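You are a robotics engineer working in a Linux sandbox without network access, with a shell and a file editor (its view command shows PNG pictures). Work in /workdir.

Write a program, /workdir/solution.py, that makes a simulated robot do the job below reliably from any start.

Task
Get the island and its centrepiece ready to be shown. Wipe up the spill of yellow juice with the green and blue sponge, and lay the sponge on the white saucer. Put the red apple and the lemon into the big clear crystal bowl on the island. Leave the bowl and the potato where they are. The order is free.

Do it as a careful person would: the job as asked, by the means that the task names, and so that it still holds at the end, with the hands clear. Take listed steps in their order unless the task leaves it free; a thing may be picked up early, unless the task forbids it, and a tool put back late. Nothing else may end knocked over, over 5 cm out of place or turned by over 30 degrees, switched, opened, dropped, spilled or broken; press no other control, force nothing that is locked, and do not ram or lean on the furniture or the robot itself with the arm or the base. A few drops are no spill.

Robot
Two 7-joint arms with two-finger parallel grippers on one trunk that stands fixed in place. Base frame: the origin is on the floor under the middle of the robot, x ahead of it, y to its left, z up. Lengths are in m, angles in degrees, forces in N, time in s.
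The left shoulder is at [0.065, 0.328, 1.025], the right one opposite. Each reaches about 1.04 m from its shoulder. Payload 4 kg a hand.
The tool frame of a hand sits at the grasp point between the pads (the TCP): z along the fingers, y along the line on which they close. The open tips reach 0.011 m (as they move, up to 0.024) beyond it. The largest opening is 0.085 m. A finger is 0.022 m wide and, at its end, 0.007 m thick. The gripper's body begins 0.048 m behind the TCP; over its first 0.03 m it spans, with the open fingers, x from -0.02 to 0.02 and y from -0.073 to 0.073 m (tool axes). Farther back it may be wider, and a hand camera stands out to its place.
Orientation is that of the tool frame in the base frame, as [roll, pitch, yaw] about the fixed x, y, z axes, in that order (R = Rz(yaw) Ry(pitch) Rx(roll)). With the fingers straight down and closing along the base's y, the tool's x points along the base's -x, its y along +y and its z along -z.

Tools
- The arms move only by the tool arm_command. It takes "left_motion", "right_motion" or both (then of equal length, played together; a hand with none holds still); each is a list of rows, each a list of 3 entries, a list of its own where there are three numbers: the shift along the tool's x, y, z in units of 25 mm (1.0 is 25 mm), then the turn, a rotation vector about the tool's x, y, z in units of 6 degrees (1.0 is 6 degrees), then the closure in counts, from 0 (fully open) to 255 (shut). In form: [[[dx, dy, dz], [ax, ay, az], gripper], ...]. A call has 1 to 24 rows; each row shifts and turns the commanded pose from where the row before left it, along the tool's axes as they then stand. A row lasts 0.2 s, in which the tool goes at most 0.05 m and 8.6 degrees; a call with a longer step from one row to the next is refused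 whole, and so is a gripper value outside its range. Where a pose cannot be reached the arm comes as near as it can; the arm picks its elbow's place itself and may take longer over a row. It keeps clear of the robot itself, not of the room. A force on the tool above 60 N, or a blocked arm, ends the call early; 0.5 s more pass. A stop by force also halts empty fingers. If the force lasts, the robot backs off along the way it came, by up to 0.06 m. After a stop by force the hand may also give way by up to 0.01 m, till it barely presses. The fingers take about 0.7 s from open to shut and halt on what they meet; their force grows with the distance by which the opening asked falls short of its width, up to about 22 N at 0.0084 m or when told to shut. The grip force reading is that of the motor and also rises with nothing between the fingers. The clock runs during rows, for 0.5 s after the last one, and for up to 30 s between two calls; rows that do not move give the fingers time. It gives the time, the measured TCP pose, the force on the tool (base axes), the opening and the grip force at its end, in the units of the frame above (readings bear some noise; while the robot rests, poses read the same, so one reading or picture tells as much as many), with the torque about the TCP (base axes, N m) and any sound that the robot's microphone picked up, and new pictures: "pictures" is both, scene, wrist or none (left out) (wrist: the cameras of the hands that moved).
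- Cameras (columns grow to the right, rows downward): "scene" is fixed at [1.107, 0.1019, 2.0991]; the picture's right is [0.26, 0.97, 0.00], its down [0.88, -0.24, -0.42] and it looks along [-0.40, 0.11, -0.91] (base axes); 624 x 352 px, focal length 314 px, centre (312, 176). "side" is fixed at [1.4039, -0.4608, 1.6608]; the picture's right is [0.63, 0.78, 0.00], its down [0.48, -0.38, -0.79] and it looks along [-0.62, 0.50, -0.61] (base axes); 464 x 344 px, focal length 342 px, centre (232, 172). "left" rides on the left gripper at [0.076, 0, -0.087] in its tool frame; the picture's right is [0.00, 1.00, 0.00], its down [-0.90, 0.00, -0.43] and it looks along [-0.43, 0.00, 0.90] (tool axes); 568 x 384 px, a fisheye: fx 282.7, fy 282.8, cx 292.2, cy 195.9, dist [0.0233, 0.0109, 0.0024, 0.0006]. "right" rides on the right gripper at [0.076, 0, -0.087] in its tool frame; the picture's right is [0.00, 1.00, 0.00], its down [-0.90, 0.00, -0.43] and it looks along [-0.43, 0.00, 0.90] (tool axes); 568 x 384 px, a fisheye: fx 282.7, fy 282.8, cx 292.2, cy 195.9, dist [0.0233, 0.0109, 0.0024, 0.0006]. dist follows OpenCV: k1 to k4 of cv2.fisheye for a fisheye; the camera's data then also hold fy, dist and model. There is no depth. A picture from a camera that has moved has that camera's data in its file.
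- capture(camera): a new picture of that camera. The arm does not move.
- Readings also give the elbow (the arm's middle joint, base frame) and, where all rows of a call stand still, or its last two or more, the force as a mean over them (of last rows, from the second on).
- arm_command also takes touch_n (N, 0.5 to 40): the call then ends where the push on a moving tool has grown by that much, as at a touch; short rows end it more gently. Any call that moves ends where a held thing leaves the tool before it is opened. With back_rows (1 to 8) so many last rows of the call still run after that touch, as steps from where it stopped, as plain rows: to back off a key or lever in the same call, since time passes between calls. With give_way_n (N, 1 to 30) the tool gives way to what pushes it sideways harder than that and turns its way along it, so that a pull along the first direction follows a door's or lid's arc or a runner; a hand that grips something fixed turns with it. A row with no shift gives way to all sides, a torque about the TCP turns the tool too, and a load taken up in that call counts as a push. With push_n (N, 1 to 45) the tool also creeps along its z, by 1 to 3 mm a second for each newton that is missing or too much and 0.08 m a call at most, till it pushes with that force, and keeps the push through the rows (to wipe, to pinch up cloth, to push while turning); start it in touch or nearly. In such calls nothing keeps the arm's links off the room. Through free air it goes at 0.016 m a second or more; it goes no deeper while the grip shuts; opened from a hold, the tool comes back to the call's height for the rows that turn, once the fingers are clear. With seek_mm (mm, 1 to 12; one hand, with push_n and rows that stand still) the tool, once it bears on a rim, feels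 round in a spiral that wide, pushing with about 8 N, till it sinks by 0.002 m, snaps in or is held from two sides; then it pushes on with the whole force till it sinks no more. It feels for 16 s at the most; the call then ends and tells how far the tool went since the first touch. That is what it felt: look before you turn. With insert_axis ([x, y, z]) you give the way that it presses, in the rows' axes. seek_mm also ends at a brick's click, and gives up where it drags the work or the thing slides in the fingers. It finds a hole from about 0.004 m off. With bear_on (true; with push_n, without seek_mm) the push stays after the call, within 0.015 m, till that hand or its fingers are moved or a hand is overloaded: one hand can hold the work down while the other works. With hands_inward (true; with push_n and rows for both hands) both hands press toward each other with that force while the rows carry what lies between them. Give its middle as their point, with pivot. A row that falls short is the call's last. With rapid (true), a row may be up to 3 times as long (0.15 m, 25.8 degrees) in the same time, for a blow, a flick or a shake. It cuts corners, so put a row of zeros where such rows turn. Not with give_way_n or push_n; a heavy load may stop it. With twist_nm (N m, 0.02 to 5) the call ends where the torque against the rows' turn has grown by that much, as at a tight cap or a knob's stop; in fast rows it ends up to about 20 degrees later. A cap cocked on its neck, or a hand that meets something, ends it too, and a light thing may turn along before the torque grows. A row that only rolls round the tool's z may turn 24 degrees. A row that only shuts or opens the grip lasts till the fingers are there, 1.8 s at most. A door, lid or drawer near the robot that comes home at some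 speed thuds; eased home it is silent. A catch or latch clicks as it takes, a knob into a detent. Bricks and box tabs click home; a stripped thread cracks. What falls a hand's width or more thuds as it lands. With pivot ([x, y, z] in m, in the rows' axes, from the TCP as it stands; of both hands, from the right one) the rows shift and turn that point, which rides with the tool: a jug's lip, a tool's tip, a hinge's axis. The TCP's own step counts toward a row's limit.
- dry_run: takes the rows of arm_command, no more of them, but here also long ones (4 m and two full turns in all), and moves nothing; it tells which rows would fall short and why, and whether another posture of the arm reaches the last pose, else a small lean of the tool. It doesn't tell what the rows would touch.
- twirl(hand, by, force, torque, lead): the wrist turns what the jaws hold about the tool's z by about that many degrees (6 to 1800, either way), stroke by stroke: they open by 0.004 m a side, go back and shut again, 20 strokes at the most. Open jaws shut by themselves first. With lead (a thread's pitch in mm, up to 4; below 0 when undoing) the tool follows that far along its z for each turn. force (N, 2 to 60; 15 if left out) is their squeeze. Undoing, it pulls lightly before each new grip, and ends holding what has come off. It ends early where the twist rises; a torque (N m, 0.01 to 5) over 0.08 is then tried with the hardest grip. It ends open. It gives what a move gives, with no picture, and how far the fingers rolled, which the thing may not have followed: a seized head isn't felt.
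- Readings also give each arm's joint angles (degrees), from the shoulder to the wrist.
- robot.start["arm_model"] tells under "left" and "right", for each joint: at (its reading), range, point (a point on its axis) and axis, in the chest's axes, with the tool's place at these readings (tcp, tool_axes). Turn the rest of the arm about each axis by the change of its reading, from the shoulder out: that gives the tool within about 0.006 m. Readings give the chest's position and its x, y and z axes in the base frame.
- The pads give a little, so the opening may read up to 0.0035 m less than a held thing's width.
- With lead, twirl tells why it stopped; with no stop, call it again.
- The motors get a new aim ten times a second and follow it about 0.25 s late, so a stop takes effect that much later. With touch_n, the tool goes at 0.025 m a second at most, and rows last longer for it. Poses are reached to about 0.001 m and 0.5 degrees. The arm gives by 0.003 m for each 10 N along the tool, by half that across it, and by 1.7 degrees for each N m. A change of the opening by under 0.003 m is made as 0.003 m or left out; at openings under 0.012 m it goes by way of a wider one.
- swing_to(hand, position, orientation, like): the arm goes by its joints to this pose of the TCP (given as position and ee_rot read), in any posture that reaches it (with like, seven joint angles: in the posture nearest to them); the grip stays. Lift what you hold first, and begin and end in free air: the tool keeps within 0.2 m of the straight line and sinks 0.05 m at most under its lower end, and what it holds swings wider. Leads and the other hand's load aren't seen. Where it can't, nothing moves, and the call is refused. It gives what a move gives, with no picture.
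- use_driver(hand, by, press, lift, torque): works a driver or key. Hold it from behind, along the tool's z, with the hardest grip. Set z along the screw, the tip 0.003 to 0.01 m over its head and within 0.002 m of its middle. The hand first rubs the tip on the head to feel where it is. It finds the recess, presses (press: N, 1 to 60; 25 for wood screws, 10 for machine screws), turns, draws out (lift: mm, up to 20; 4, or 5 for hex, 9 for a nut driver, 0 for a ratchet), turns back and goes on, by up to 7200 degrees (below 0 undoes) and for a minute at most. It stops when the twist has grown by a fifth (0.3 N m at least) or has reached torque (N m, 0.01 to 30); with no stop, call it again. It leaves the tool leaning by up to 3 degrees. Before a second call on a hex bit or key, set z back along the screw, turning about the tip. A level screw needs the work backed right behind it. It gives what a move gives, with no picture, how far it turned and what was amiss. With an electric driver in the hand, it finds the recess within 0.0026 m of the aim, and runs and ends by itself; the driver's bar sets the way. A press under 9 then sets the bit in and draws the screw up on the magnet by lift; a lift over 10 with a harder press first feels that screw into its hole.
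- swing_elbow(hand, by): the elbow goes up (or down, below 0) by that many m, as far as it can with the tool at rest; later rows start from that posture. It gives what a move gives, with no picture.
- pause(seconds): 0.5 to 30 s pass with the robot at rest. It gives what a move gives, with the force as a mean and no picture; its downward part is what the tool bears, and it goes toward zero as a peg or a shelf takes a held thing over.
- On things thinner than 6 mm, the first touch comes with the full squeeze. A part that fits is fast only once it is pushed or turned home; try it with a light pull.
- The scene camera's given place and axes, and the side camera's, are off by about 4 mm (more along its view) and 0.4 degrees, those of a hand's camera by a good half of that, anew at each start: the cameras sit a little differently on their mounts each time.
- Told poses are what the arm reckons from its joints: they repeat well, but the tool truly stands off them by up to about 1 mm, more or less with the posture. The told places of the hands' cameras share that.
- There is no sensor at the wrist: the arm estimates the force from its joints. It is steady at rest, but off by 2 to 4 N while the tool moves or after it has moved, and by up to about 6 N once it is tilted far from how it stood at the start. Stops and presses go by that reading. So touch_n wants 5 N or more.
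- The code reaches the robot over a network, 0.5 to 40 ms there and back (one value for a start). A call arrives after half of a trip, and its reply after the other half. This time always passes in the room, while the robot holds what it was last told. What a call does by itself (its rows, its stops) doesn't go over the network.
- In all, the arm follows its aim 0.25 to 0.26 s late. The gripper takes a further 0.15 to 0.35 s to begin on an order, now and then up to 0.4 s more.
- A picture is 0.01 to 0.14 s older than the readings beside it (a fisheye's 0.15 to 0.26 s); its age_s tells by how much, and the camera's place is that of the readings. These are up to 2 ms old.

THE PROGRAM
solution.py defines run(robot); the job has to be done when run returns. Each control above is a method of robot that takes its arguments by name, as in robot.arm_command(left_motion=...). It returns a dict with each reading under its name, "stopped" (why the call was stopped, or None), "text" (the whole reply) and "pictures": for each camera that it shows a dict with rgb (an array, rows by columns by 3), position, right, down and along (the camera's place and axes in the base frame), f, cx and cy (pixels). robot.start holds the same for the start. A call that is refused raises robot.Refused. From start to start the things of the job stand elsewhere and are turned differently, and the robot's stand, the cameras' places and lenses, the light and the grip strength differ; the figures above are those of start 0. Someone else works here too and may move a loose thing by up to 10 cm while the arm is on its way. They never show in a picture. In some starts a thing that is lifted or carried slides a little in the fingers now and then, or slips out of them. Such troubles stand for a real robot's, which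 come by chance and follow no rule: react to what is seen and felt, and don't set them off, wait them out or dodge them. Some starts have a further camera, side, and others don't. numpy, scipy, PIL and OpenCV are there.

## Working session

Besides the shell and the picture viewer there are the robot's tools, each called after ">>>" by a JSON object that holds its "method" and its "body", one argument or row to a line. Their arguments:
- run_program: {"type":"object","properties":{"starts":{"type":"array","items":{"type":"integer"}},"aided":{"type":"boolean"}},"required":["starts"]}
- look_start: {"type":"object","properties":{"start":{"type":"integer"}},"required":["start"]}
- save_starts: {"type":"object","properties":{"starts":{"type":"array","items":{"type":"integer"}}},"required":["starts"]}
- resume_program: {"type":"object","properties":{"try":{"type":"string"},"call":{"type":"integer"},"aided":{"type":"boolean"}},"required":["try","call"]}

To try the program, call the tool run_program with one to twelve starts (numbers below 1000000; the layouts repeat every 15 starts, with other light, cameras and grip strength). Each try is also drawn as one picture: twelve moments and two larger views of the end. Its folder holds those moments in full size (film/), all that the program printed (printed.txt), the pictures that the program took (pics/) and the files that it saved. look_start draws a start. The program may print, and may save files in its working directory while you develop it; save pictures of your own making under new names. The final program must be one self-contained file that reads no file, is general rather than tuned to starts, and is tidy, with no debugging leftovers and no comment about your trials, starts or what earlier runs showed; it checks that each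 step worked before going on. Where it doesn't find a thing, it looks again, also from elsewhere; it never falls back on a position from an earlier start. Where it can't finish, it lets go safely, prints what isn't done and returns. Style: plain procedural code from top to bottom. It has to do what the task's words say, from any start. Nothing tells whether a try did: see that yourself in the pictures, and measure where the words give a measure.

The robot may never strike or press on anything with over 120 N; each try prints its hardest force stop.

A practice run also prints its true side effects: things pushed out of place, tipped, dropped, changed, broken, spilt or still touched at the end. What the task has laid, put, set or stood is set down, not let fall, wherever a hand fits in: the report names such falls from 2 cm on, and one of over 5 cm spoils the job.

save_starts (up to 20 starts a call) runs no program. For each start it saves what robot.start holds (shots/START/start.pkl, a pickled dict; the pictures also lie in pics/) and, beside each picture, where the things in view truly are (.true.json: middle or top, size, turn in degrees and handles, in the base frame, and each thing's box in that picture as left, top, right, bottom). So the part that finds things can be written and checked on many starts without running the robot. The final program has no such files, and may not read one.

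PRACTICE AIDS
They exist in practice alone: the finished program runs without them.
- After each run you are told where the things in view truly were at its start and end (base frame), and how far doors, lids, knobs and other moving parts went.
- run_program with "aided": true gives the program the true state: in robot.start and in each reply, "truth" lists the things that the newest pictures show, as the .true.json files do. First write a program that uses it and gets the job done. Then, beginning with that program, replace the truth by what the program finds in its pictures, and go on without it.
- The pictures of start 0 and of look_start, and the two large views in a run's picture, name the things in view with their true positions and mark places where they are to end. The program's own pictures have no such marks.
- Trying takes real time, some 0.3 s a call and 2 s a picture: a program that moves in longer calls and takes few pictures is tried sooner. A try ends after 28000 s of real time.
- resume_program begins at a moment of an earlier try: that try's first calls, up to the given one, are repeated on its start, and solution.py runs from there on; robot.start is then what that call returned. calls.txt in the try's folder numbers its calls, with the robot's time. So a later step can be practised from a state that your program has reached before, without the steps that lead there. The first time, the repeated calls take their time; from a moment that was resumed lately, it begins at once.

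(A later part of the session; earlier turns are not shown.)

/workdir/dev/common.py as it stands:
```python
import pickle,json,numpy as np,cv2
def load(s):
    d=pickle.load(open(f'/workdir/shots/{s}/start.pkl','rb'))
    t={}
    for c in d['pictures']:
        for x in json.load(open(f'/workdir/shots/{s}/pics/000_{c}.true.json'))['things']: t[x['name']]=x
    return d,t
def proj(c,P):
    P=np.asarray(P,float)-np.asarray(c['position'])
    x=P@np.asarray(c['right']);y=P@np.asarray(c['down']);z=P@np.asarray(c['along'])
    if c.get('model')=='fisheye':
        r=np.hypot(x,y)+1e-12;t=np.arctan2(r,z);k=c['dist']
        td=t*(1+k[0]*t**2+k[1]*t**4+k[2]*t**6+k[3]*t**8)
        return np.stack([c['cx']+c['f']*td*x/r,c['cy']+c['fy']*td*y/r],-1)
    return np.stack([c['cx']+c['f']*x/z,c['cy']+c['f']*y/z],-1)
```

View /workdir/dev/o.png

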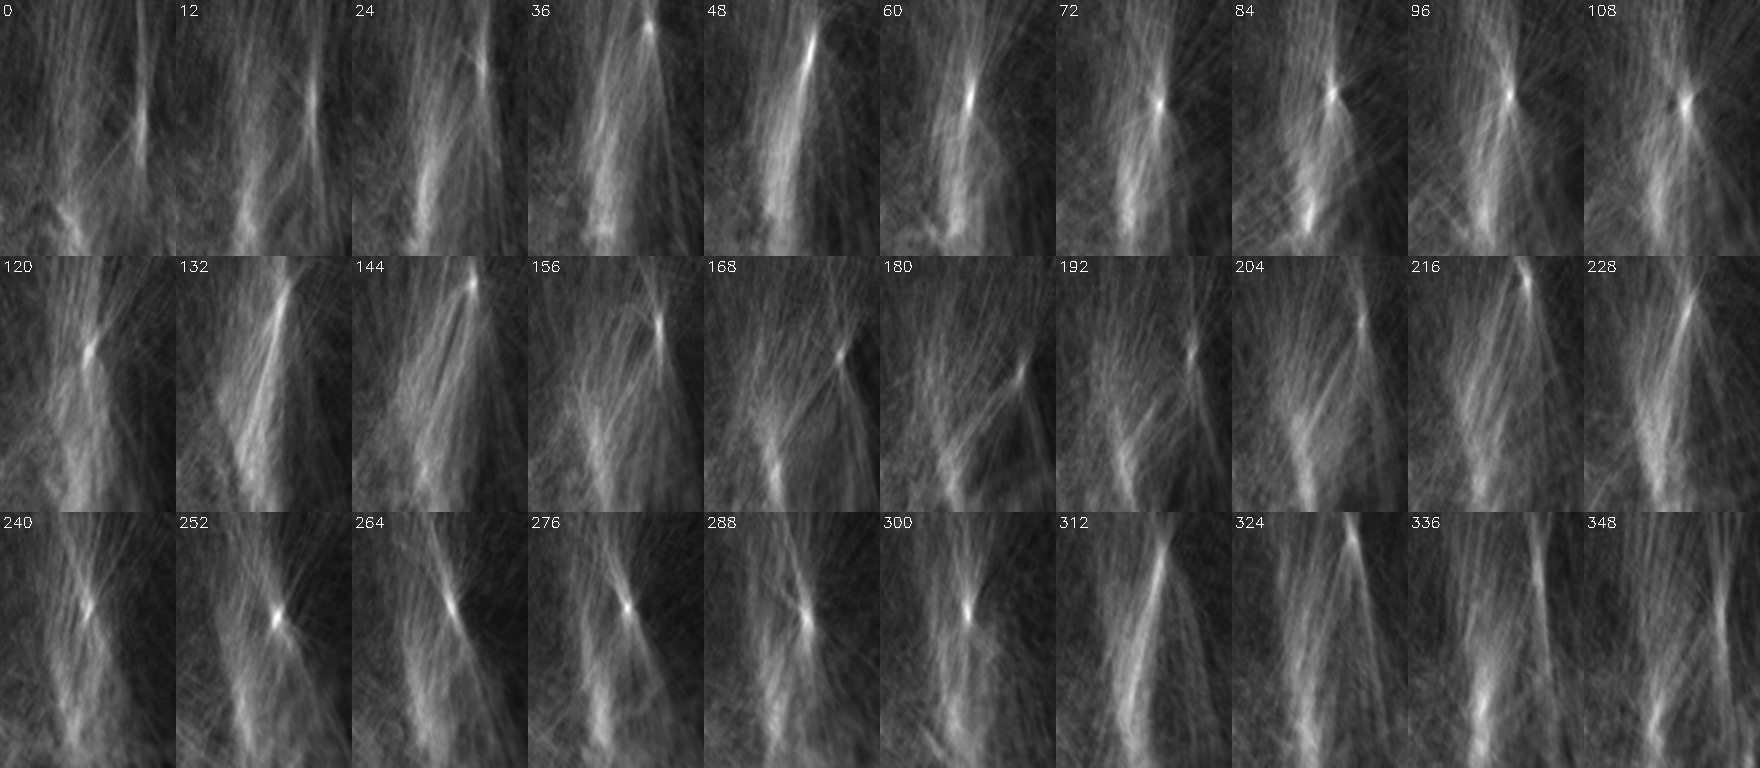

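```bash
cd /workdir/dev; cat > sym.py <<'E'
from common import *
from scipy import ndimage as ni
acc=np.load('acc.npy');r=np.arange(0.0,0.22,0.002);z=np.arange(0,0.32,0.002)
ims=[]
for i in range(31):
    a=(acc[i]+acc[(60-i)%120]+acc[(60+i)%120]+acc[(-i)%120])/4
    if i%3==0:
        im=cv2.resize(np.clip(a.T[::-1]*1500,0,255).astype(np.uint8),None,fx=2,fy=2);cv2.putText(im,str(i*3),(2,15),0,.5,255,1)
        for k in range(0,320,50): im[319-k,::4]=255
        for k in range(0,220,50): im[::4,k]=255
        ims.append(im)
    a=ni.zoom(ni.gaussian_filter(a,1),4,order=3,grid_mode=False);a[:,:260]=0
    j,k=np.unravel_index(a.argmax(),a.shape);print((i*3,round(float(j*r[-1]/(a.shape[0]-1)),4),round(float(k*z[-1]/(a.shape[1]-1)),4)),end=', ')
ims.append(ims[0]*0)
cv2.imwrite('o.png',np.vstack([np.hstack(ims[i:i+6]) for i in (0,6)]))
E
python3 sym.py
```

```text
(0, 0.1758, 0.1727), (3, 0.1753, 0.1762), (6, 0.1738, 0.1821), (9, 0.1718, 0.1881), (12, 0.1693, 0.1946), (15, 0.1678, 0.2011), (18, 0.1664, 0.208), (21, 0.1649, 0.217), (24, 0.1619, 0.2339), (27, 0.1609, 0.2453), (30, 0.1579, 0.2588), (33, 0.1525, 0.2752), (36, 0.1495, 0.2847), (39, 0.1455, 0.2881), (42, 0.1405, 0.2837), (45, 0.1341, 0.2687), (48, 0.1291, 0.2488), (51, 0.1251, 0.2354), (54, 0.1187, 0.2185), (57, 0.1127, 0.2055), (60, 0.1097, 0.1951), (63, 0.1102, 0.1896), (66, 0.1132, 0.1876), (69, 0.1207, 0.1866), (72, 0.1266, 0.1866), (75, 0.1296, 0.1896), (78, 0.1296, 0.1941), (81, 0.1266, 0.1971), (84, 0.1241, 0.1991), (87, 0.1202, 0.202), (90, 0.1182, 0.203), 
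```

View /workdir/dev/o.png

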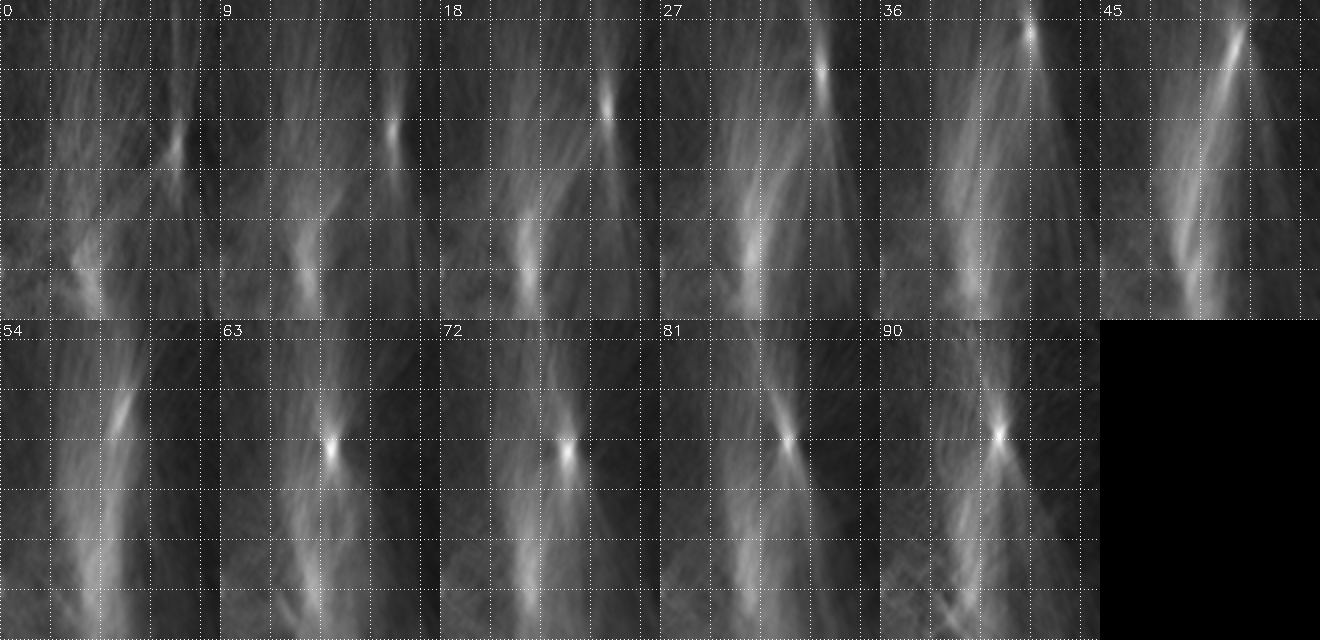

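```bash
cd /workdir/dev
cat > lib.py <<'E'
import numpy as np, cv2
from scipy.spatial.transform import Rotation as Rot
UP=np.array([0,0,1.])
S={}
def unit(v): return v/np.linalg.norm(v)
def turn(axis,deg): return Rot.from_rotvec(np.radians(deg)*unit(np.asarray(axis,float))).as_matrix()
def att(yaw,tilt=0,spin=0):
    return turn(UP,yaw)@turn([0,1,0],-tilt)@np.diag([1.,-1,-1])@turn(UP,spin)
def pose(h):
    r=S['r'];return np.array(r[h+'_position']),Rot.from_euler('xyz',r[h+'_ee_rot'],degrees=True).as_matrix()
def show(tag,h):
    r=S['r'];print(tag,'t',r['time_s'],r[h+'_position'],r[h+'_ee_rot'],'F',r[h+'_contact_force'],'M',r[h+'_moment'],'w',r[h+'_gripper_width'],r[h+'_grasp_force'],'q',r[h+'_joint angles'],'E',r[h+'_elbow'],'stop',r['stopped'])
    extra=[l for l in r['text'].split('\n') if not l.startswith(('left_','right_','time_s','chest'))]
    if extra: print('   ',extra)
def fk(m,q):
    R=np.eye(3);t=np.zeros(3);pts=[];ax=[]
    for i in range(7):
        p=np.array(m['point'][i]);pts.append(R@p+t);ax.append(R@unit(np.array(m['axis'][i])))
        Q=turn(m['axis'][i],q[i]-m['at'][i]);t=t+R@(p-Q@p);R=R@Q
    return np.array(pts),np.array(ax),R@np.array(m['tcp'])+t,R@np.array(m['tool_axes']).T
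def sang(a,b,ax): return np.degrees(np.arctan2(np.cross(a,b)@ax,a@b-(a@ax)*(b@ax)))
def posture(h,p,R,swivel):
    m=S['model'][h];pts,ax,tcp,R0=fk(m,np.zeros(7))
    sh=np.array([pts[0][0],pts[0][1],pts[1][2]])+S['chest'];a=pts[3][2]-pts[1][2];b=pts[5][2]-pts[3][2];c=tcp[2]-pts[5][2]
    W=p-c*R[:,2];d=min(np.linalg.norm(W-sh),a+b-1e-4);u=unit(W-sh)
    x=(a*a-b*b+d*d)/(2*d);E=sh+x*u+np.sqrt(max(a*a-x*x,0))*(turn(u,swivel)@unit(UP-u*u[2]))
    F=np.eye(3);q=[]
    for i,v in zip((0,2,4),(unit(E-sh),unit(W-E),R[:,2])):
        v=F.T@v
        roll=sang(np.cross(ax[i+1],UP),v,ax[i]);pitch=np.degrees(np.arccos(np.clip(v[2],-1,1)))
        q+=[roll,pitch];F=F@turn(ax[i],roll)@turn(ax[i+1],pitch)
    q.append(sang(R0[:,0],F.T@R[:,0],ax[6]))
    return np.array(q)
def init(robot):
    S['robot']=robot;S['r']=robot.start;S['g']={'left':0,'right':0}
    S['model']=robot.start.get('arm_model');S['chest']=np.array(robot.start['chest position'])
def rows_to(h,way,step=0.04,ang=8):
    p,R=pose(h);rows=[]
    for q,Q in way:
        q=np.array(q,float);rv=Rot.from_matrix(R.T@Q).as_rotvec()
        n=max(1,int(np.ceil(max(np.linalg.norm(q-p)/step,np.degrees(np.linalg.norm(rv))/ang))))
        for i in range(n):
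            rows.append([(R.T@(q-p)/n/0.025).tolist(),(np.degrees(rv)/n/6).tolist(),S['g'][h]]);R=R@Rot.from_rotvec(rv/n).as_matrix()
        p=q
    return rows
def play(h,rows,tag='',**k):
    for i in range(0,len(rows),24):
        S['r']=S['robot'].arm_command(**{h+'_motion':rows[i:i+24]},**k)
        show(tag,h)
        if S['r']['stopped']:break
def go(h,way,step=0.04,tag='go',**k): play(h,rows_to(h,way,step),tag+str(np.round(way[-1][0],4)),**k)
def grip(h,g):
    S['g'][h]=g;play(h,[[[0,0,0],[0,0,0],g]]*2,'grip%d'%g)
def swing(h,p,R,sw=None):
    k={} if sw is None else {'like':posture(h,np.array(p),R,sw).tolist()}
    try:
        S['r']=S['robot'].swing_to(hand=h,position=list(map(float,p)),orientation=Rot.from_matrix(R).as_euler('xyz',degrees=True).tolist(),**k);show('swing %s'%np.round(k.get('like',0)),h)
    except S['robot'].Refused as e: print('refused',e,k)
def cap(c):
    r=S['robot'].capture(camera=c);return r
def truth(r):
    t=r['truth']
    if isinstance(t,dict): t=t.get('things',t)
    return {x['name']:x for x in t}
E
cat > exp1.py <<'E'
def run(robot):
    init(robot);print(robot.start['truth']);T=truth(robot.start)
    h='left'
    swing(h,[0.45,0.25,1.12],att(0),-25)
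    swing('right',[0.45,-0.2,1.2],att(60,60),25)
    go('right',[([0.45,0.04,1.2],att(90,105))])
    r=cap('right');print(list(r),r['text'])
    go(h,[([0.45,0.25,1.12],att(-90))]);cap('right')
    go('right',[([0.4,-0.35,1.2],att(0,20))])
    c=np.array(T['sponge']['corners']);p=np.array(T['sponge']['centre'])
    e=max((c[1]-c[0],c[2]-c[1]),key=np.linalg.norm);y=np.degrees(np.arctan2(e[1],e[0]));y=(y+40+90)%180-90-40
    R=att(y);go(h,[([p[0],p[1],1.05],R)]);cap(h)
    go(h,[([p[0],p[1],0.955],R)],0.02)
    for g in (70,85,100,120): grip(h,g)
    print(truth(cap(h)).get('sponge'))
    go(h,[([p[0],p[1],1.05],R)]);print(truth(cap(h)).get('sponge'))
    R=att(0)
    go(h,[([0.36,0.15,1.05],R)]);cap(h)
    go(h,[([0.36,0.15,0.97],R)])
    for z in (0.958,0.955,0.953,0.951):
        go(h,[([0.36,0.15,z],R)],0.005)
    print(truth(cap(h)).get('sponge'))
    go(h,[([0.52,0.15,0.951],R)],0.015)
    print(truth(cap(h)).get('sponge'))
    go(h,[([0.52,0.15,1.0],R),([0.36,0.15,1.05],R)]);print(truth(cap(h)).get('sponge'));cap('scene')
E
cat lib.py exp1.py > ../solution.py; python3 -c "
from common import *
from lib import *
class Rb: pass
for s in (0,1):
  rb=Rb();rb.start=load(s)[0];init(rb)
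  for h in ('left','right'):
    o=fk(S['model'][h],np.zeros(7))
    if s==0: print([np.round(x,4).tolist() for x in o])
    for sw in (-25,25): print(h,sw,posture(h,*pose(h),sw).round(),posture(h,np.array([.9,pose(h)[0][1],1.05]),att(0,45),sw).round(),rb.start[h+'_joint angles'])
"
```

```text
[[[0.06, 0.33, -0.1284], [0.06, 0.3354, -0.0], [0.0599, 0.3418, 0.2104], [0.0599, 0.3353, 0.4208], [0.0599, 0.3289, 0.6292], [0.0599, 0.3288, 0.7352], [0.06, 0.3286, 0.9027]], [[0.0, 0.0, -1.0], [-0.0, 1.0, 0.0], [-0.0001, 0.0, 1.0], [-0.0002, 1.0, -0.0], [-0.0, 0.0, 1.0], [-0.0001, 1.0, 0.0], [0.0, -0.0, 1.0]], [0.0601, 0.3286, 1.0447], [[-1.0, 0.0, 0.0], [-0.0, -1.0, -0.0], [0.0, -0.0, 1.0]]]
left -25 [ -81.   15. -101.   91.   15.   91.  161.] [-12.  50. -31.  50.  36.  41. -17.] [108.1, -32.0, 67.3, 92.8, 29.8, 99.3, 141.0]
left 25 [  80.   15.  101.   91.  -15.   91. -159.] [ 11.  50.  31.  50. -36.  41.  19.] [108.1, -32.0, 67.3, 92.8, 29.8, 99.3, 141.0]
[[[0.06, -0.33, -0.1284], [0.06, -0.3354, 0.0], [0.06, -0.3418, 0.2103], [0.06, -0.3354, 0.4207], [0.06, -0.3291, 0.6291], [0.06, -0.3289, 0.7351], [0.06, -0.3288, 0.9025]], [[0.0, 0.0, 1.0], [0.0, 1.0, 0.0], [-0.0001, 0.0, -1.0], [-0.0, 1.0, 0.0001], [-0.0001, 0.0001, -1.0], [0.0001, 1.0, 0.0002], [-0.0, 0.0002, -1.0]], [0.06, -0.3288, 1.0446], [[-1.0, -0.0001, 0.0], [0.0001, -1.0, -0.0002], [0.0, -0.0002, 1.0]]]
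right -25 [  79.   15.  100.   91.  -15.   91. -159.] [ 11.  50.  31.  50. -37.  41.  19.] [116.9, -42.0, 60.0, 92.7, 37.4, 107.4, 128.2]
right 25 [ -81.   15. -100.   91.   15.   91.  161.] [-12.  50. -31.  50.  35.  41. -17.] [116.9, -42.0, 60.0, 92.7, 37.4, 107.4, 128.2]
left -25 [ -81.   15. -101.   91.   15.   91.  161.] [-12.  50. -31.  50.  35.  41. -17.] [-107.8, -18.1, -79.9, 89.8, -17.8, 93.2, -152.6]
left 25 [  80.   15.  101.   91.  -15.   91. -159.] [ 11.  50.  31.  50. -36.  41.  19.] [-107.8, -18.1, -79.9, 89.8, -17.8, 93.2, -152.6]
right -25 [  80.   15.  101.   91.  -15.   91. -159.] [ 11.  50.  31.  50. -36.  41.  19.] [-109.7, -22.0, -76.3, 89.9, -21.4, 95.2, -147.5]
right 25 [ -81.   15. -101.   91.   15.   91.  161.] [-12.  50. -31.  50.  35.  41. -17.] [-109.7, -22.0, -76.3, 89.9, -21.4, 95.2, -147.5]
```

>>> {"method": "run_program", "body": {
  "starts": [1],
  "aided": true
}}

```text
start 1: the program ran to its end; ended at 51 s after 30 calls; force stops 0; side effects: sponge is still touched; picture: runs/005_start1/film.png
truly, at the start (base frame, m): sponge middle [0.289, 0.139, 0.941]; saucer middle [0.303, -0.172, 0.935], turned -16.0 degrees; apple middle [0.424, 0.46, 0.958], turned 157.0 degrees; crystal bowl middle [1.0, 0.18, 1.07], turned 169.0 degrees; lemon middle [0.524, 0.399, 0.953], turned -93.0 degrees; potato middle [0.578, -0.09, 0.951], turned -180.0 degrees
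truly, at the end (base frame, m): sponge middle [0.361, 0.15, 1.025]; saucer middle [0.303, -0.172, 0.935], turned -16.0 degrees; apple middle [0.424, 0.46, 0.958], turned 157.0 degrees; crystal bowl middle [1.0, 0.18, 1.07], turned 169.0 degrees; lemon middle [0.524, 0.399, 0.953], turned -93.0 degrees; potato middle [0.578, -0.09, 0.951], turned -180.0 degrees
-140.0]"]
go[0.36 0.15 0.97] t 43.4 [0.3604, 0.1504, 0.9692] [179.8, 0.1, 0.2] F [-2.2, 0.7, -0.3] M [-0.01, -0.38, -0.06] w 0.0462 5.2 q [-18.1, 22.4, -64.6, 108.2, 22.3, 63.6, -55.2] E [0.2038, 0.3869, 1.4159] stop None
    ["left joints allow a turn about the tool's z of: [280.0, -140.0]"]
go[0.36  0.15  0.958] t 44.5 [0.3597, 0.1501, 0.9592] [-180.0, -0.2, -0.1] F [-1.1, 0.2, 3.6] M [0.06, -0.19, -0.07] w 0.0469 7.0 q [-17.0, 22.9, -63.6, 109.6, 23.4, 61.8, -56.1] E [0.2089, 0.385, 1.4149] stop None
    ["left joints allow a turn about the tool's z of: [280.0, -140.0]"]
go[0.36  0.15  0.955] t 45.2 [0.3601, 0.1496, 0.9565] [-179.9, -0.4, -0.1] F [-1.2, 0.8, 5.8] M [0.0, -0.1, 0.02] w 0.0473 7.1 q [-16.4, 23.0, -63.2, 109.9, 23.9, 61.3, -56.6] E [0.2098, 0.384, 1.4141] stop None
    ["left joints allow a turn about the tool's z of: [280.0, -140.0]"]
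go[0.36  0.15  0.953] t 45.9 [0.3598, 0.1498, 0.9541] [180.0, 0.2, -0.1] F [-0.5, 0.7, 7.7] M [0.16, -0.15, -0.04] w 0.0476 8.2 q [-16.3, 23.6, -62.9, 109.7, 23.8, 61.4, -56.5] E [0.2139, 0.384, 1.413] stop None
    ["left joints allow a turn about the tool's z of: [280.0, -140.0]"]
go[0.36  0.15  0.951] t 46.7 [0.3609, 0.1495, 0.9523] [180.0, 0.2, -0.1] F [-2.6, 1.1, 11.1] M [-0.05, -0.27, -0.05] w 0.0479 8.5 q [-16.0, 23.8, -62.7, 109.8, 24.0, 61.1, -56.6] E [0.216, 0.3839, 1.4118] stop None
    ["left joints allow a turn about the tool's z of: [280.0, -140.0]"]
{'name': 'sponge', 'centre': [0.36, 0.15, 0.94], 'corners': [[0.315, 0.12, 0.928], [0.404, 0.12, 0.928], [0.405, 0.18, 0.928], [0.315, 0.18, 0.928]], 'top_z': 0.957}
go[0.52  0.15  0.951] t 49.4 [0.5169, 0.1505, 0.9506] [179.9, 0.1, 0.1] F [-5.6, 0.3, 9.4] M [-0.02, -0.08, -0.06] w 0.0476 8.2 q [-9.1, 40.1, -54.1, 84.1, 33.0, 72.8, -48.4] E [0.3229, 0.38, 1.35] stop None
    ["left joints allow a turn about the tool's z of: [250.0, -200.0]"]
{'name': 'sponge', 'centre': [0.513, 0.15, 0.94], 'corners': [[0.468, 0.12, 0.93], [0.557, 0.119, 0.952], [0.557, 0.181, 0.952], [0.468, 0.18, 0.931]], 'top_z': 0.96}
go[0.36 0.15 1.05] t 51.4 [0.3622, 0.1507, 1.0447] [180.0, -0.3, 0.2] F [0.4, 0.5, -0.6] M [-0.04, 0.06, -0.06] w 0.0462 5.3 q [-22.7, 16.7, -67.9, 98.3, 16.1, 75.6, -48.6] E [0.1621, 0.383, 1.43] stop None
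    ["left joints allow a turn about the tool's z of: [270.0, -140.0]"]
{'name': 'sponge', 'centre': [0.361, 0.15, 1.025], 'corners': [[0.317, 0.119, 1.014], [0.406, 0.121, 1.035], [0.403, 0.182, 1.011], [0.316, 0.181, 1.014]], 'top_z': 1.042}
```

```bash
cd /workdir/runs/005_start1; ls . pics; grep -v "joints allow" printed.txt | cut -c1-330 | head -40
```

```text
.:
calls.txt
film
film.png
pics
printed.txt
solution.py

pics:
000_left.json
000_left.png
000_right.json
000_right.png
000_scene.json
000_scene.png
000_side.json
000_side.png
006_right.json
006_right.png
008_right.json
008_right.png
012_left.json
012_left.png
020_left.json
020_left.png
022_left.json
022_left.png
024_left.json
024_left.png
031_left.json
031_left.png
033_left.json
033_left.png
036_left.json
036_left.png
037_scene.json
037_scene.png
[{'name': 'sponge', 'centre': [0.289, 0.139, 0.941], 'corners': [[0.265, 0.091, 0.928], [0.343, 0.136, 0.928], [0.313, 0.187, 0.928], [0.235, 0.142, 0.942]], 'top_z': 0.957}, {'name': 'saucer', 'centre': [0.303, -0.172, 0.935], 'size': [0.15, 0.148, 0.02], 'yaw': -16.0, 'tilt': 0, 'foot_top_z': [0.925, 0.945]}, {'name': 'apple',
swing [-33.  19. -64.  80.  17.  91. -30.] t 7.0 [0.4501, 0.2495, 1.1204] [-179.9, -0.1, 0.0] F [0.1, 0.5, -1.4] M [0.03, 0.05, -0.02] w 0.0853 0.1 q [-29.5, 20.1, -60.3, 78.6, 17.5, 91.1, -28.9] E [0.177, 0.406, 1.4219] stop None
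swing [-114.   17. -111.  110.  -46.   56.   86.] t 19.4 [0.4502, -0.1998, 1.2001] [179.9, -59.8, 59.9] F [0.4, -0.4, 0.1] M [-0.1, -0.18, 0.27] w 0.0853 0.0 q [-107.5, 18.3, -104.3, 108.7, -44.0, 55.7, 85.8] E [0.0089, -0.4471, 1.4262] stop None
go[0.45 0.04 1.2 ] t 21.4 [0.449, 0.041, 1.2006] [0.9, -75.0, -90.5] F [0.5, -0.8, -0.1] M [-0.15, -0.51, 0.1] w 0.0853 0.2 q [-34.0, 72.4, -88.5, 112.8, -76.6, 26.4, 150.3] E [0.3839, -0.5631, 1.1582] stop None
['stopped', 'text', 'taken', 'truth', 'pictures'] taken
go[0.45 0.25 1.12] t 24.3 [0.4496, 0.2502, 1.1204] [179.9, -0.2, -90.2] F [-1.5, 1.4, -1.5] M [-0.23, -0.24, -0.09] w 0.0853 0.0 q [-36.6, 31.5, -84.7, 78.2, 31.5, 97.3, 47.4] E [0.2258, 0.467, 1.3868] stop None
go[ 0.4  -0.35  1.2 ] t 28.8 [0.4016, -0.3501, 1.1985] [-179.7, -19.8, -0.3] F [0.5, 0.2, -1.5] M [-0.06, -0.15, -0.12] w 0.0853 0.1 q [-82.9, 31.3, -126.9, 89.6, -141.7, -92.8, 142.6] E [0.0711, -0.5449, 1.3869] stop None
go[0.289 0.139 1.05 ] t 32.3 [0.2885, 0.1397, 1.0496] [-179.8, -0.2, 30.0] F [-0.9, 0.9, -1.0] M [-0.15, -0.17, -0.06] w 0.0853 0.1 q [-24.2, 2.1, -64.9, 105.1, 2.3, 74.1, -71.3] E [0.0652, 0.3418, 1.4451] stop None
go[0.289 0.139 0.955] t 33.8 [0.2893, 0.139, 0.9547] [179.9, 0.3, 29.8] F [-0.9, 0.0, -0.2] M [0.02, -0.14, -0.05] w 0.0853 0.2 q [-14.7, 13.6, -63.2, 117.9, 14.2, 56.7, -85.6] E [0.1479, 0.362, 1.4351] stop None
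grip70 t 35.3 [0.2892, 0.139, 0.956] [179.9, 0.2, 29.9] F [-1.1, 0.8, 0.7] M [-0.1, -0.18, -0.07] w 0.0612 2.1 q [-14.9, 13.4, -63.3, 117.8, 14.0, 56.9, -85.4] E [0.1459, 0.362, 1.436] stop None
grip85 t 36.7 [0.2893, 0.1388, 0.9561] [179.9, 0.2, 29.9] F [-1.7, 0.8, 2.6] M [-0.08, -0.28, -0.02] w 0.0564 4.2 q [-14.9, 13.4, -63.3, 117.7, 14.0, 56.9, -85.4] E [0.1459, 0.362, 1.436] stop None
grip100 t 38.0 [0.2895, 0.1386, 0.9565] [179.8, 0.2, 29.9] F [-1.8, 0.8, 3.4] M [-0.02, -0.29, -0.04] w 0.0513 5.9 q [-14.9, 13.3, -63.3, 117.7, 14.0, 56.9, -85.4] E [0.1459, 0.362, 1.436] stop None
grip120 t 39.8 [0.2892, 0.1384, 0.9569] [179.7, 0.0, 29.9] F [-0.5, 1.0, 3.4] M [-0.05, -0.25, -0.08] w 0.0479 6.9 q [-15.0, 13.0, -63.4, 117.8, 13.8, 56.7, -85.2] E [0.144, 0.362, 1.4361] stop None
{'name': 'sponge', 'centre': [0.289, 0.138, 0.941], 'corners': [[0.266, 0.09, 0.928], [0.343, 0.134, 0.928], [0.312, 0.187, 0.928], [0.236, 0.142, 0.928]], 'top_z': 0.957}
go[0.289 0.139 1.05 ] t 40.9 [0.2899, 0.1393, 1.048] [-180.0, 0.1, 29.9] F [-1.1, 0.8, -1.5] M [-0.07, -0.14, -0.01] w 0.0462 6.1 q [-24.6, 2.5, -65.2, 105.3, 2.3, 73.7, -71.1] E [0.068, 0.3431, 1.445] stop None
{'name': 'sponge', 'centre': [0.29, 0.139, 1.027], 'corners': [[0.268, 0.091, 1.014], [0.343, 0.134, 1.014], [0.312, 0.188, 1.014], [0.236, 0.144, 1.014]], 'top_z': 1.045}
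go[0.36 0.15 1.05] t 42.3 [0.3596, 0.1495, 1.0504] [-179.7, 0.2, 0.1] F [-1.5, 0.4, -0.6] M [-0.02, -0.28, 0.0] w 0.0462 5.3 q [-22.6, 17.2, -69.0, 97.2, 16.5, 77.5, -49.4] E [0.166, 0.3841, 1.4291] stop None
go[0.36 0.15 0.97] t 43.4 [0.3604, 0.1504, 0.9692] [179.8, 0.1, 0.2] F [-2.2, 0.7, -0.3] M [-0.01, -0.38, -0.06] w 0.0462 5.2 q [-18.1, 22.4, -64.6, 108.2, 22.3, 63.6, -55.2] E [0.2038, 0.3869, 1.4159] stop None
go[0.36  0.15  0.958] t 44.5 [0.3597, 0.1501, 0.9592] [-180.0, -0.2, -0.1] F [-1.1, 0.2, 3.6] M [0.06, -0.19, -0.07] w 0.0469 7.0 q [-17.0, 22.9, -63.6, 109.6, 23.4, 61.8, -56.1] E [0.2089, 0.385, 1.4149] stop None
go[0.36  0.15  0.955] t 45.2 [0.3601, 0.1496, 0.9565] [-179.9, -0.4, -0.1] F [-1.2, 0.8, 5.8] M [0.0, -0.1, 0.02] w 0.0473 7.1 q [-16.4, 23.0, -63.2, 109.9, 23.9, 61.3, -56.6] E [0.2098, 0.384, 1.4141] stop None
go[0.36  0.15  0.953] t 45.9 [0.3598, 0.1498, 0.9541] [180.0, 0.2, -0.1] F [-0.5, 0.7, 7.7] M [0.16, -0.15, -0.04] w 0.0476 8.2 q [-16.3, 23.6, -62.9, 109.7, 23.8, 61.4, -56.5] E [0.2139, 0.384, 1.413] stop None
go[0.36  0.15  0.951] t 46.7 [0.3609, 0.1495, 0.9523] [180.0, 0.2, -0.1] F [-2.6, 1.1, 11.1] M [-0.05, -0.27, -0.05] w 0.0479 8.5 q [-16.0, 23.8, -62.7, 109.8, 24.0, 61.1, -56.6] E [0.216, 0.3839, 1.4118] stop None
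{'name': 'sponge', 'centre': [0.36, 0.15, 0.94], 'corners': [[0.315, 0.12, 0.928], [0.404, 0.12, 0.928], [0.405, 0.18, 0.928], [0.315, 0.18, 0.928]], 'top_z': 0.957}
go[0.52  0.15  0.951] t 49.4 [0.5169, 0.1505, 0.9506] [179.9, 0.1, 0.1] F [-5.6, 0.3, 9.4] M [-0.02, -0.08, -0.06] w 0.0476 8.2 q [-9.1, 40.1, -54.1, 84.1, 33.0, 72.8, -48.4] E [0.3229, 0.38, 1.35] stop None
{'name': 'sponge', 'centre': [0.513, 0.15, 0.94], 'corners': [[0.468, 0.12, 0.93], [0.557, 0.119, 0.952], [0.557, 0.181, 0.952], [0.468, 0.18, 0.931]], 'top_z': 0.96}
go[0.36 0.15 1.05] t 51.4 [0.3622, 0.1507, 1.0447] [180.0, -0.3, 0.2] F [0.4, 0.5, -0.6] M [-0.04, 0.06, -0.06] w 0.0462 5.3 q [-22.7, 16.7, -67.9, 98.3, 16.1, 75.6, -48.6] E [0.1621, 0.383, 1.43] stop None
{'name': 'sponge', 'centre': [0.361, 0.15, 1.025], 'corners': [[0.317, 0.119, 1.014], [0.406, 0.121, 1.035], [0.403, 0.182, 1.011], [0.316, 0.181, 1.014]], 'top_z': 1.042}
```

```bash
cd /workdir/dev; cat > sheet.py <<'E'
import sys,cv2,numpy as np,os
n=int(sys.argv[1]);w=int(sys.argv[2]);ims=[]
for f in sys.argv[3:]:
    im=cv2.imread(f);im=cv2.resize(im,(w,w*384//568),interpolation=cv2.INTER_AREA if w<im.shape[1] else cv2.INTER_CUBIC);cv2.putText(im,os.path.basename(f)[:-4],(3,15),0,.5,(0,0,255),1);ims.append(im)
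while len(ims)%n: ims.append(ims[0]*0)
cv2.imwrite('/workdir/dev/o.png',np.vstack([np.hstack(ims[i:i+n]) for i in range(0,len(ims),n)]))
E
python3 sheet.py 4 450 ../runs/005_start1/pics/*.png
```

```text
(no output)
```

View /workdir/dev/o.png

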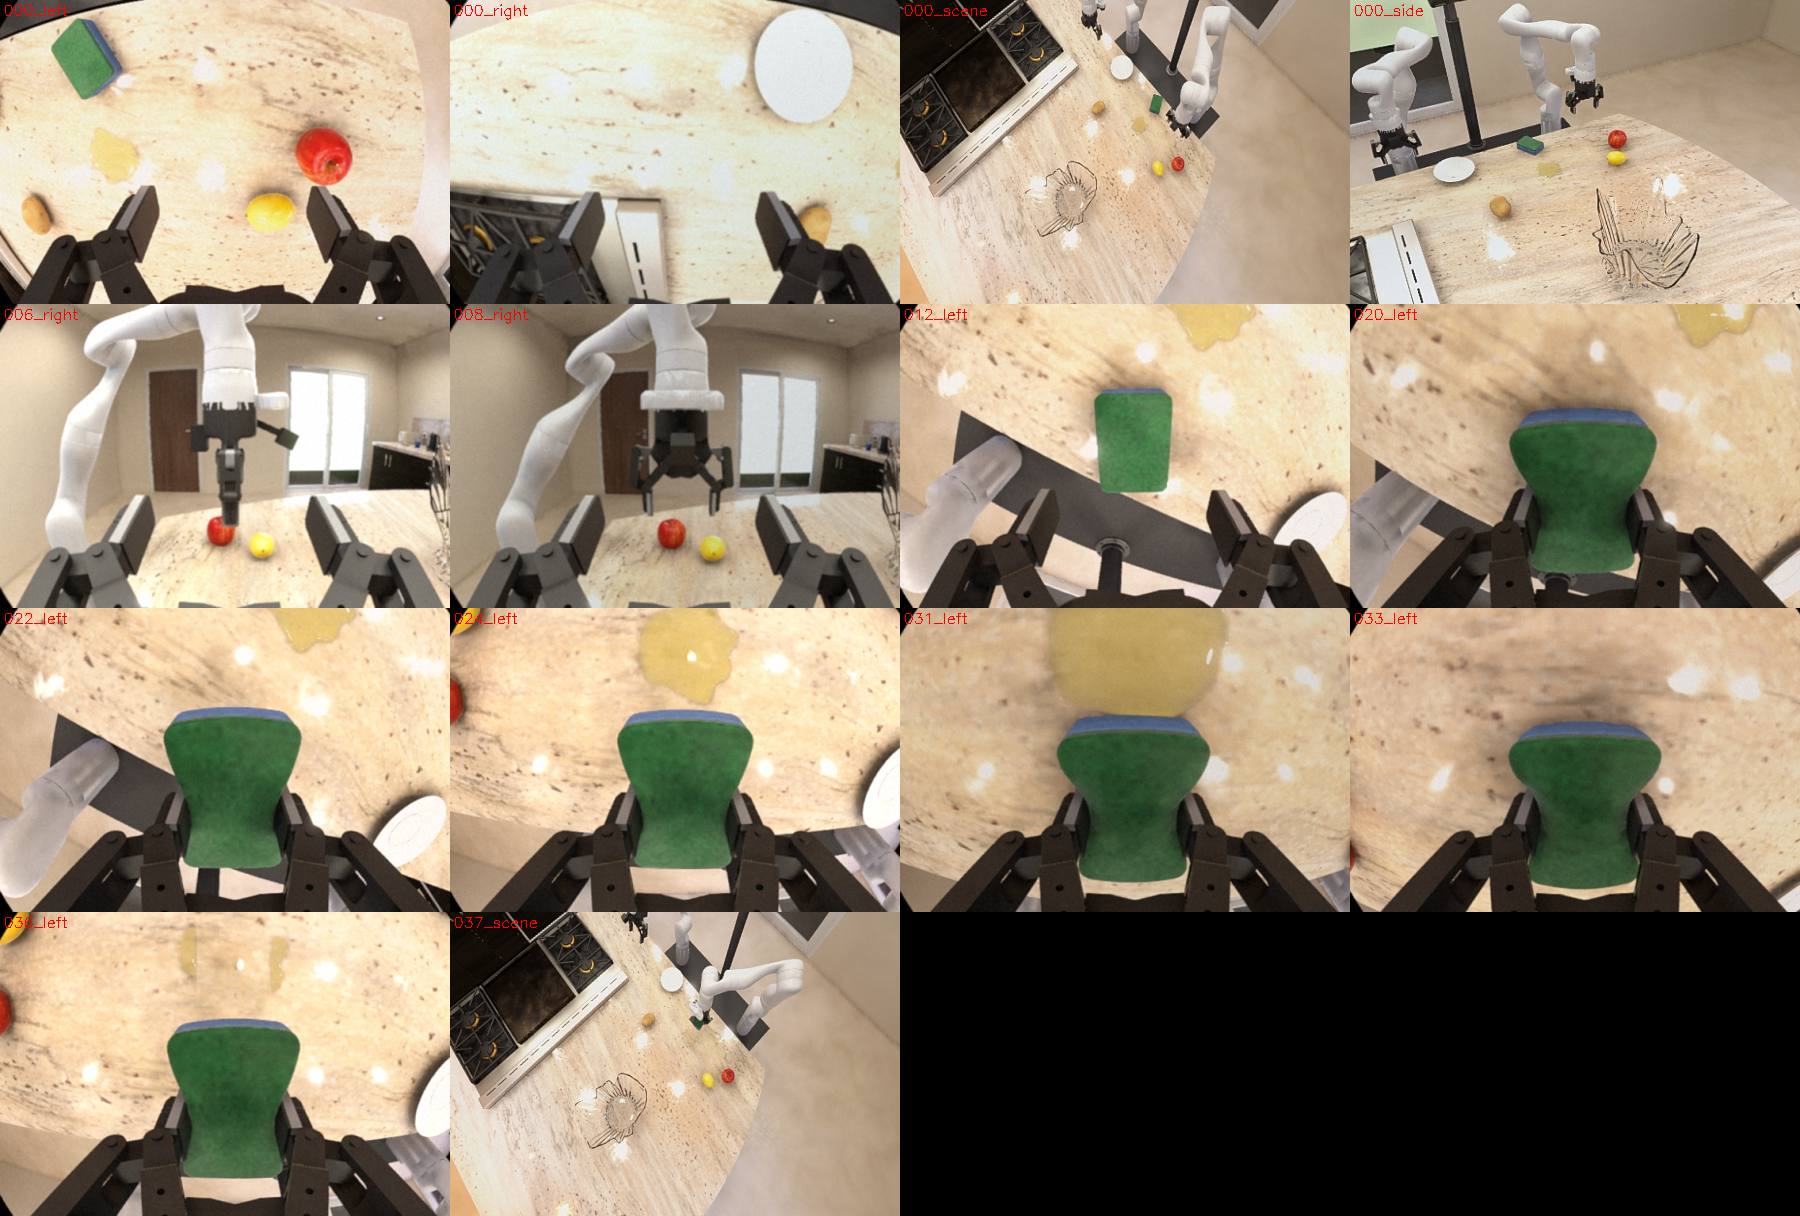

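```bash
cd /workdir/dev
cat > sil.py <<'E'
from common import *
ims=[]
for n in ('006','008'):
    c=json.load(open(f'../runs/005_start1/pics/{n}_right.json'));im=cv2.imread(f'../runs/005_start1/pics/{n}_right.png')
    X,Z=np.meshgrid(np.arange(-.14,.14,.0004),np.arange(.36,-.04,-.0004))
    uv=proj(c,np.stack([.45+X,X*0+.25,1.1204+Z],-1)).astype(np.float32)
    o=cv2.remap(im,uv[...,0],uv[...,1],cv2.INTER_CUBIC);o=(255*(o/255.)**.6).astype(np.uint8)
    for k in range(0,1000,50): o[k,::5]=(0,0,255);cv2.putText(o,'%d'%(360-k*.4),(0,k),0,.4,(255,0,0))
    for k in range(0,700,50): o[::5,k]=(0,0,255);cv2.putText(o,'%d'%(k*.4-140),(k,990),0,.4,(255,0,0))
    ims.append(o)
cv2.imwrite('o.png',np.hstack(ims))
E
python3 sil.py
```

```text
(no output)
```

View /workdir/dev/o.png

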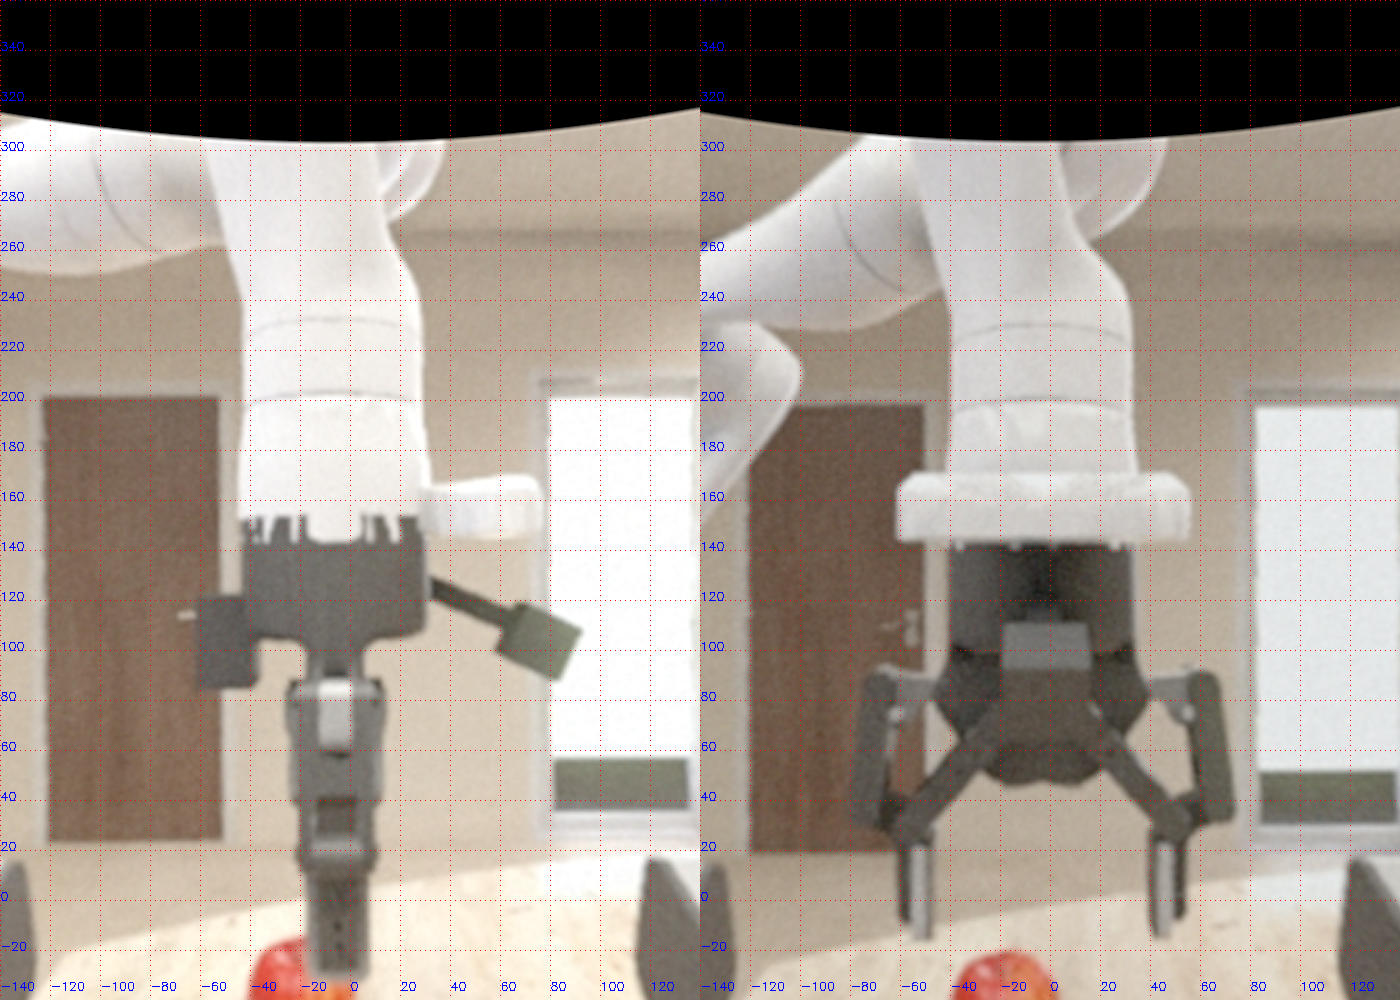

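```bash
cd /workdir/dev
cat > bowlopt.py <<'E'
from scipy.spatial import cKDTree
from scipy.optimize import minimize
RIM=np.array([(0,.176,.173),(6,.174,.182),(12,.169,.195),(18,.166,.209),(24,.162,.233),(30,.158,.259),(33,.153,.275),(36,.150,.285),(39,.146,.288),(42,.141,.284),(45,.134,.269),(48,.129,.249),(54,.119,.219),(57,.113,.206),(60,.110,.195),(63,.110,.190),(66,.113,.188),(69,.121,.187),(72,.127,.187),(75,.130,.190),(78,.130,.194),(84,.124,.199),(90,.118,.203)])
az=np.arange(0,360,1.);f=90-abs(az%180-90);r=np.interp(f,RIM[:,0],RIM[:,1]);z=np.interp(f,RIM[:,0],RIM[:,2])
t=np.linspace(0,1,80)[:,None];rr=.075+(r-.075)*t;zz=.039+(z-.039)*t
WALL=np.stack([rr*np.cos(np.radians(az)),rr*np.sin(np.radians(az)),zz],-1).reshape(-1,3)
H=[(0,0,z,.0385) for z in np.arange(-.125,-.26,-.015)]+[(0,0,-.28,.045),(0,0,-.31,.05),(-.043,0,-.097,.019),(-.043,0,-.112,.019),(.08,0,-.103,.025)]
for s in(-1,1): H+=[(0,s*.058,z,.024) for z in(-.04,-.06,-.08)]+[(0,s*.047,z,.015) for z in(0.003,-.02)]+[(.066,s*.03,-.157,.022)]
H=np.array(H)
def best(c,yaw,sh,margin,reach=0.733,ahead=0.005,rad=0.036):
    tree=cKDTree(WALL@turn(UP,yaw).T+c)
    def pr(v): return c+v[:3]*.1,att(*(v[3:]*30))
    def con(v):
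        p,R=pr(v);d=tree.query(H[:,:3]@R.T+p)[0]-H[:,3]-margin;o=p+ahead*R[:,2]
        return np.r_[d,reach-np.linalg.norm(p-.3095*R[:,2]-sh),tree.query(o)[0]-rad,o[2]-c[2]-.039-rad]*10
    y0=np.degrees(np.arctan2(*(c-sh)[1::-1]));out=[]
    for sp in(-30,0,30):
      for dy in (-10,0,10):
        res=minimize(lambda v:v[2]+0.002*(v[5]**2+v[0]**2+v[1]**2),np.array([0,0,1.7,(y0+dy)/30,55/30,sp/30]),constraints={'type':'ineq','fun':con},bounds=[(-.6,.6)]*2+[(.6,2.5),(-2,2),(0.5,2.5),(-3,3)],method='SLSQP',options={'maxiter':60})
        if con(res.x).min()>-.005: out.append((res.fun,res.x))
    v=min(out,key=lambda o:o[0])[1];return v[:3]*.1,v[3:]*30,np.where(con(v)<.003)[0]
E
cat > t.py <<'E'
from lib import *
exec(open('bowlopt.py').read())
print(len(H))
for c,yaw,sh in (((.933,.41),-146,.33),((1,.18),169,.33),((.95,-.37),169,-.33)):
    for m in(.002,.005,.008,.012):
        p,a,k=best(np.array([*c,.925]),yaw,np.array([.06,sh,1.0248]),m);print(c,m,p.round(3),a.round(1),k)
E
time python3 t.py
```

```text
27
(0.933, 0.41) 0.002 [0.037 0.025 0.078] [34.  55.6 -0.7] [ 8 18 24 29]
(0.933, 0.41) 0.005 [0.034 0.023 0.078] [34.  54.1 -0.1] [ 7 18 24 29]
(0.933, 0.41) 0.008 [0.031 0.019 0.078] [30.8 50.3 -0.7] [ 7 17 18 23 24 29]
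(0.933, 0.41) 0.012 [0.028 0.014 0.084] [25.2 44.6 -2.2] [ 8 15 16 17 18 23 24 27]
(1, 0.18) 0.002 [0.02  0.014 0.099] [-5.1 56.2 24.1] [ 5  6 13 17 23 27]
(1, 0.18) 0.005 [0.023 0.014 0.108] [-5.  57.4 25.6] [ 5 13 17 23 27]
(1, 0.18) 0.008 [0.025 0.013 0.116] [-5.  58.7 26.7] [ 5 13 17 23 27]
(1, 0.18) 0.012 [0.03  0.013 0.127] [-5.  60.4 27.8] [ 5 13 17 23 27]
(0.95, -0.37) 0.002 [ 0.044 -0.009  0.078] [-11.   55.6  -0.1] [ 8 18 24 29]
(0.95, -0.37) 0.005 [ 0.04  -0.008  0.078] [-11.   54.1   0.1] [ 7 18 24 29]
(0.95, -0.37) 0.008 [ 0.035 -0.005  0.078] [-7.8 50.3  0.7] [ 7 17 18 23 24 29]
(0.95, -0.37) 0.012 [ 0.031 -0.002  0.084] [-2.3 44.8  2.2] [ 7  8 17 18 21 22 23 24 27]
real	0m15.401s
user	0m15.153s
sys	0m0.195s
```

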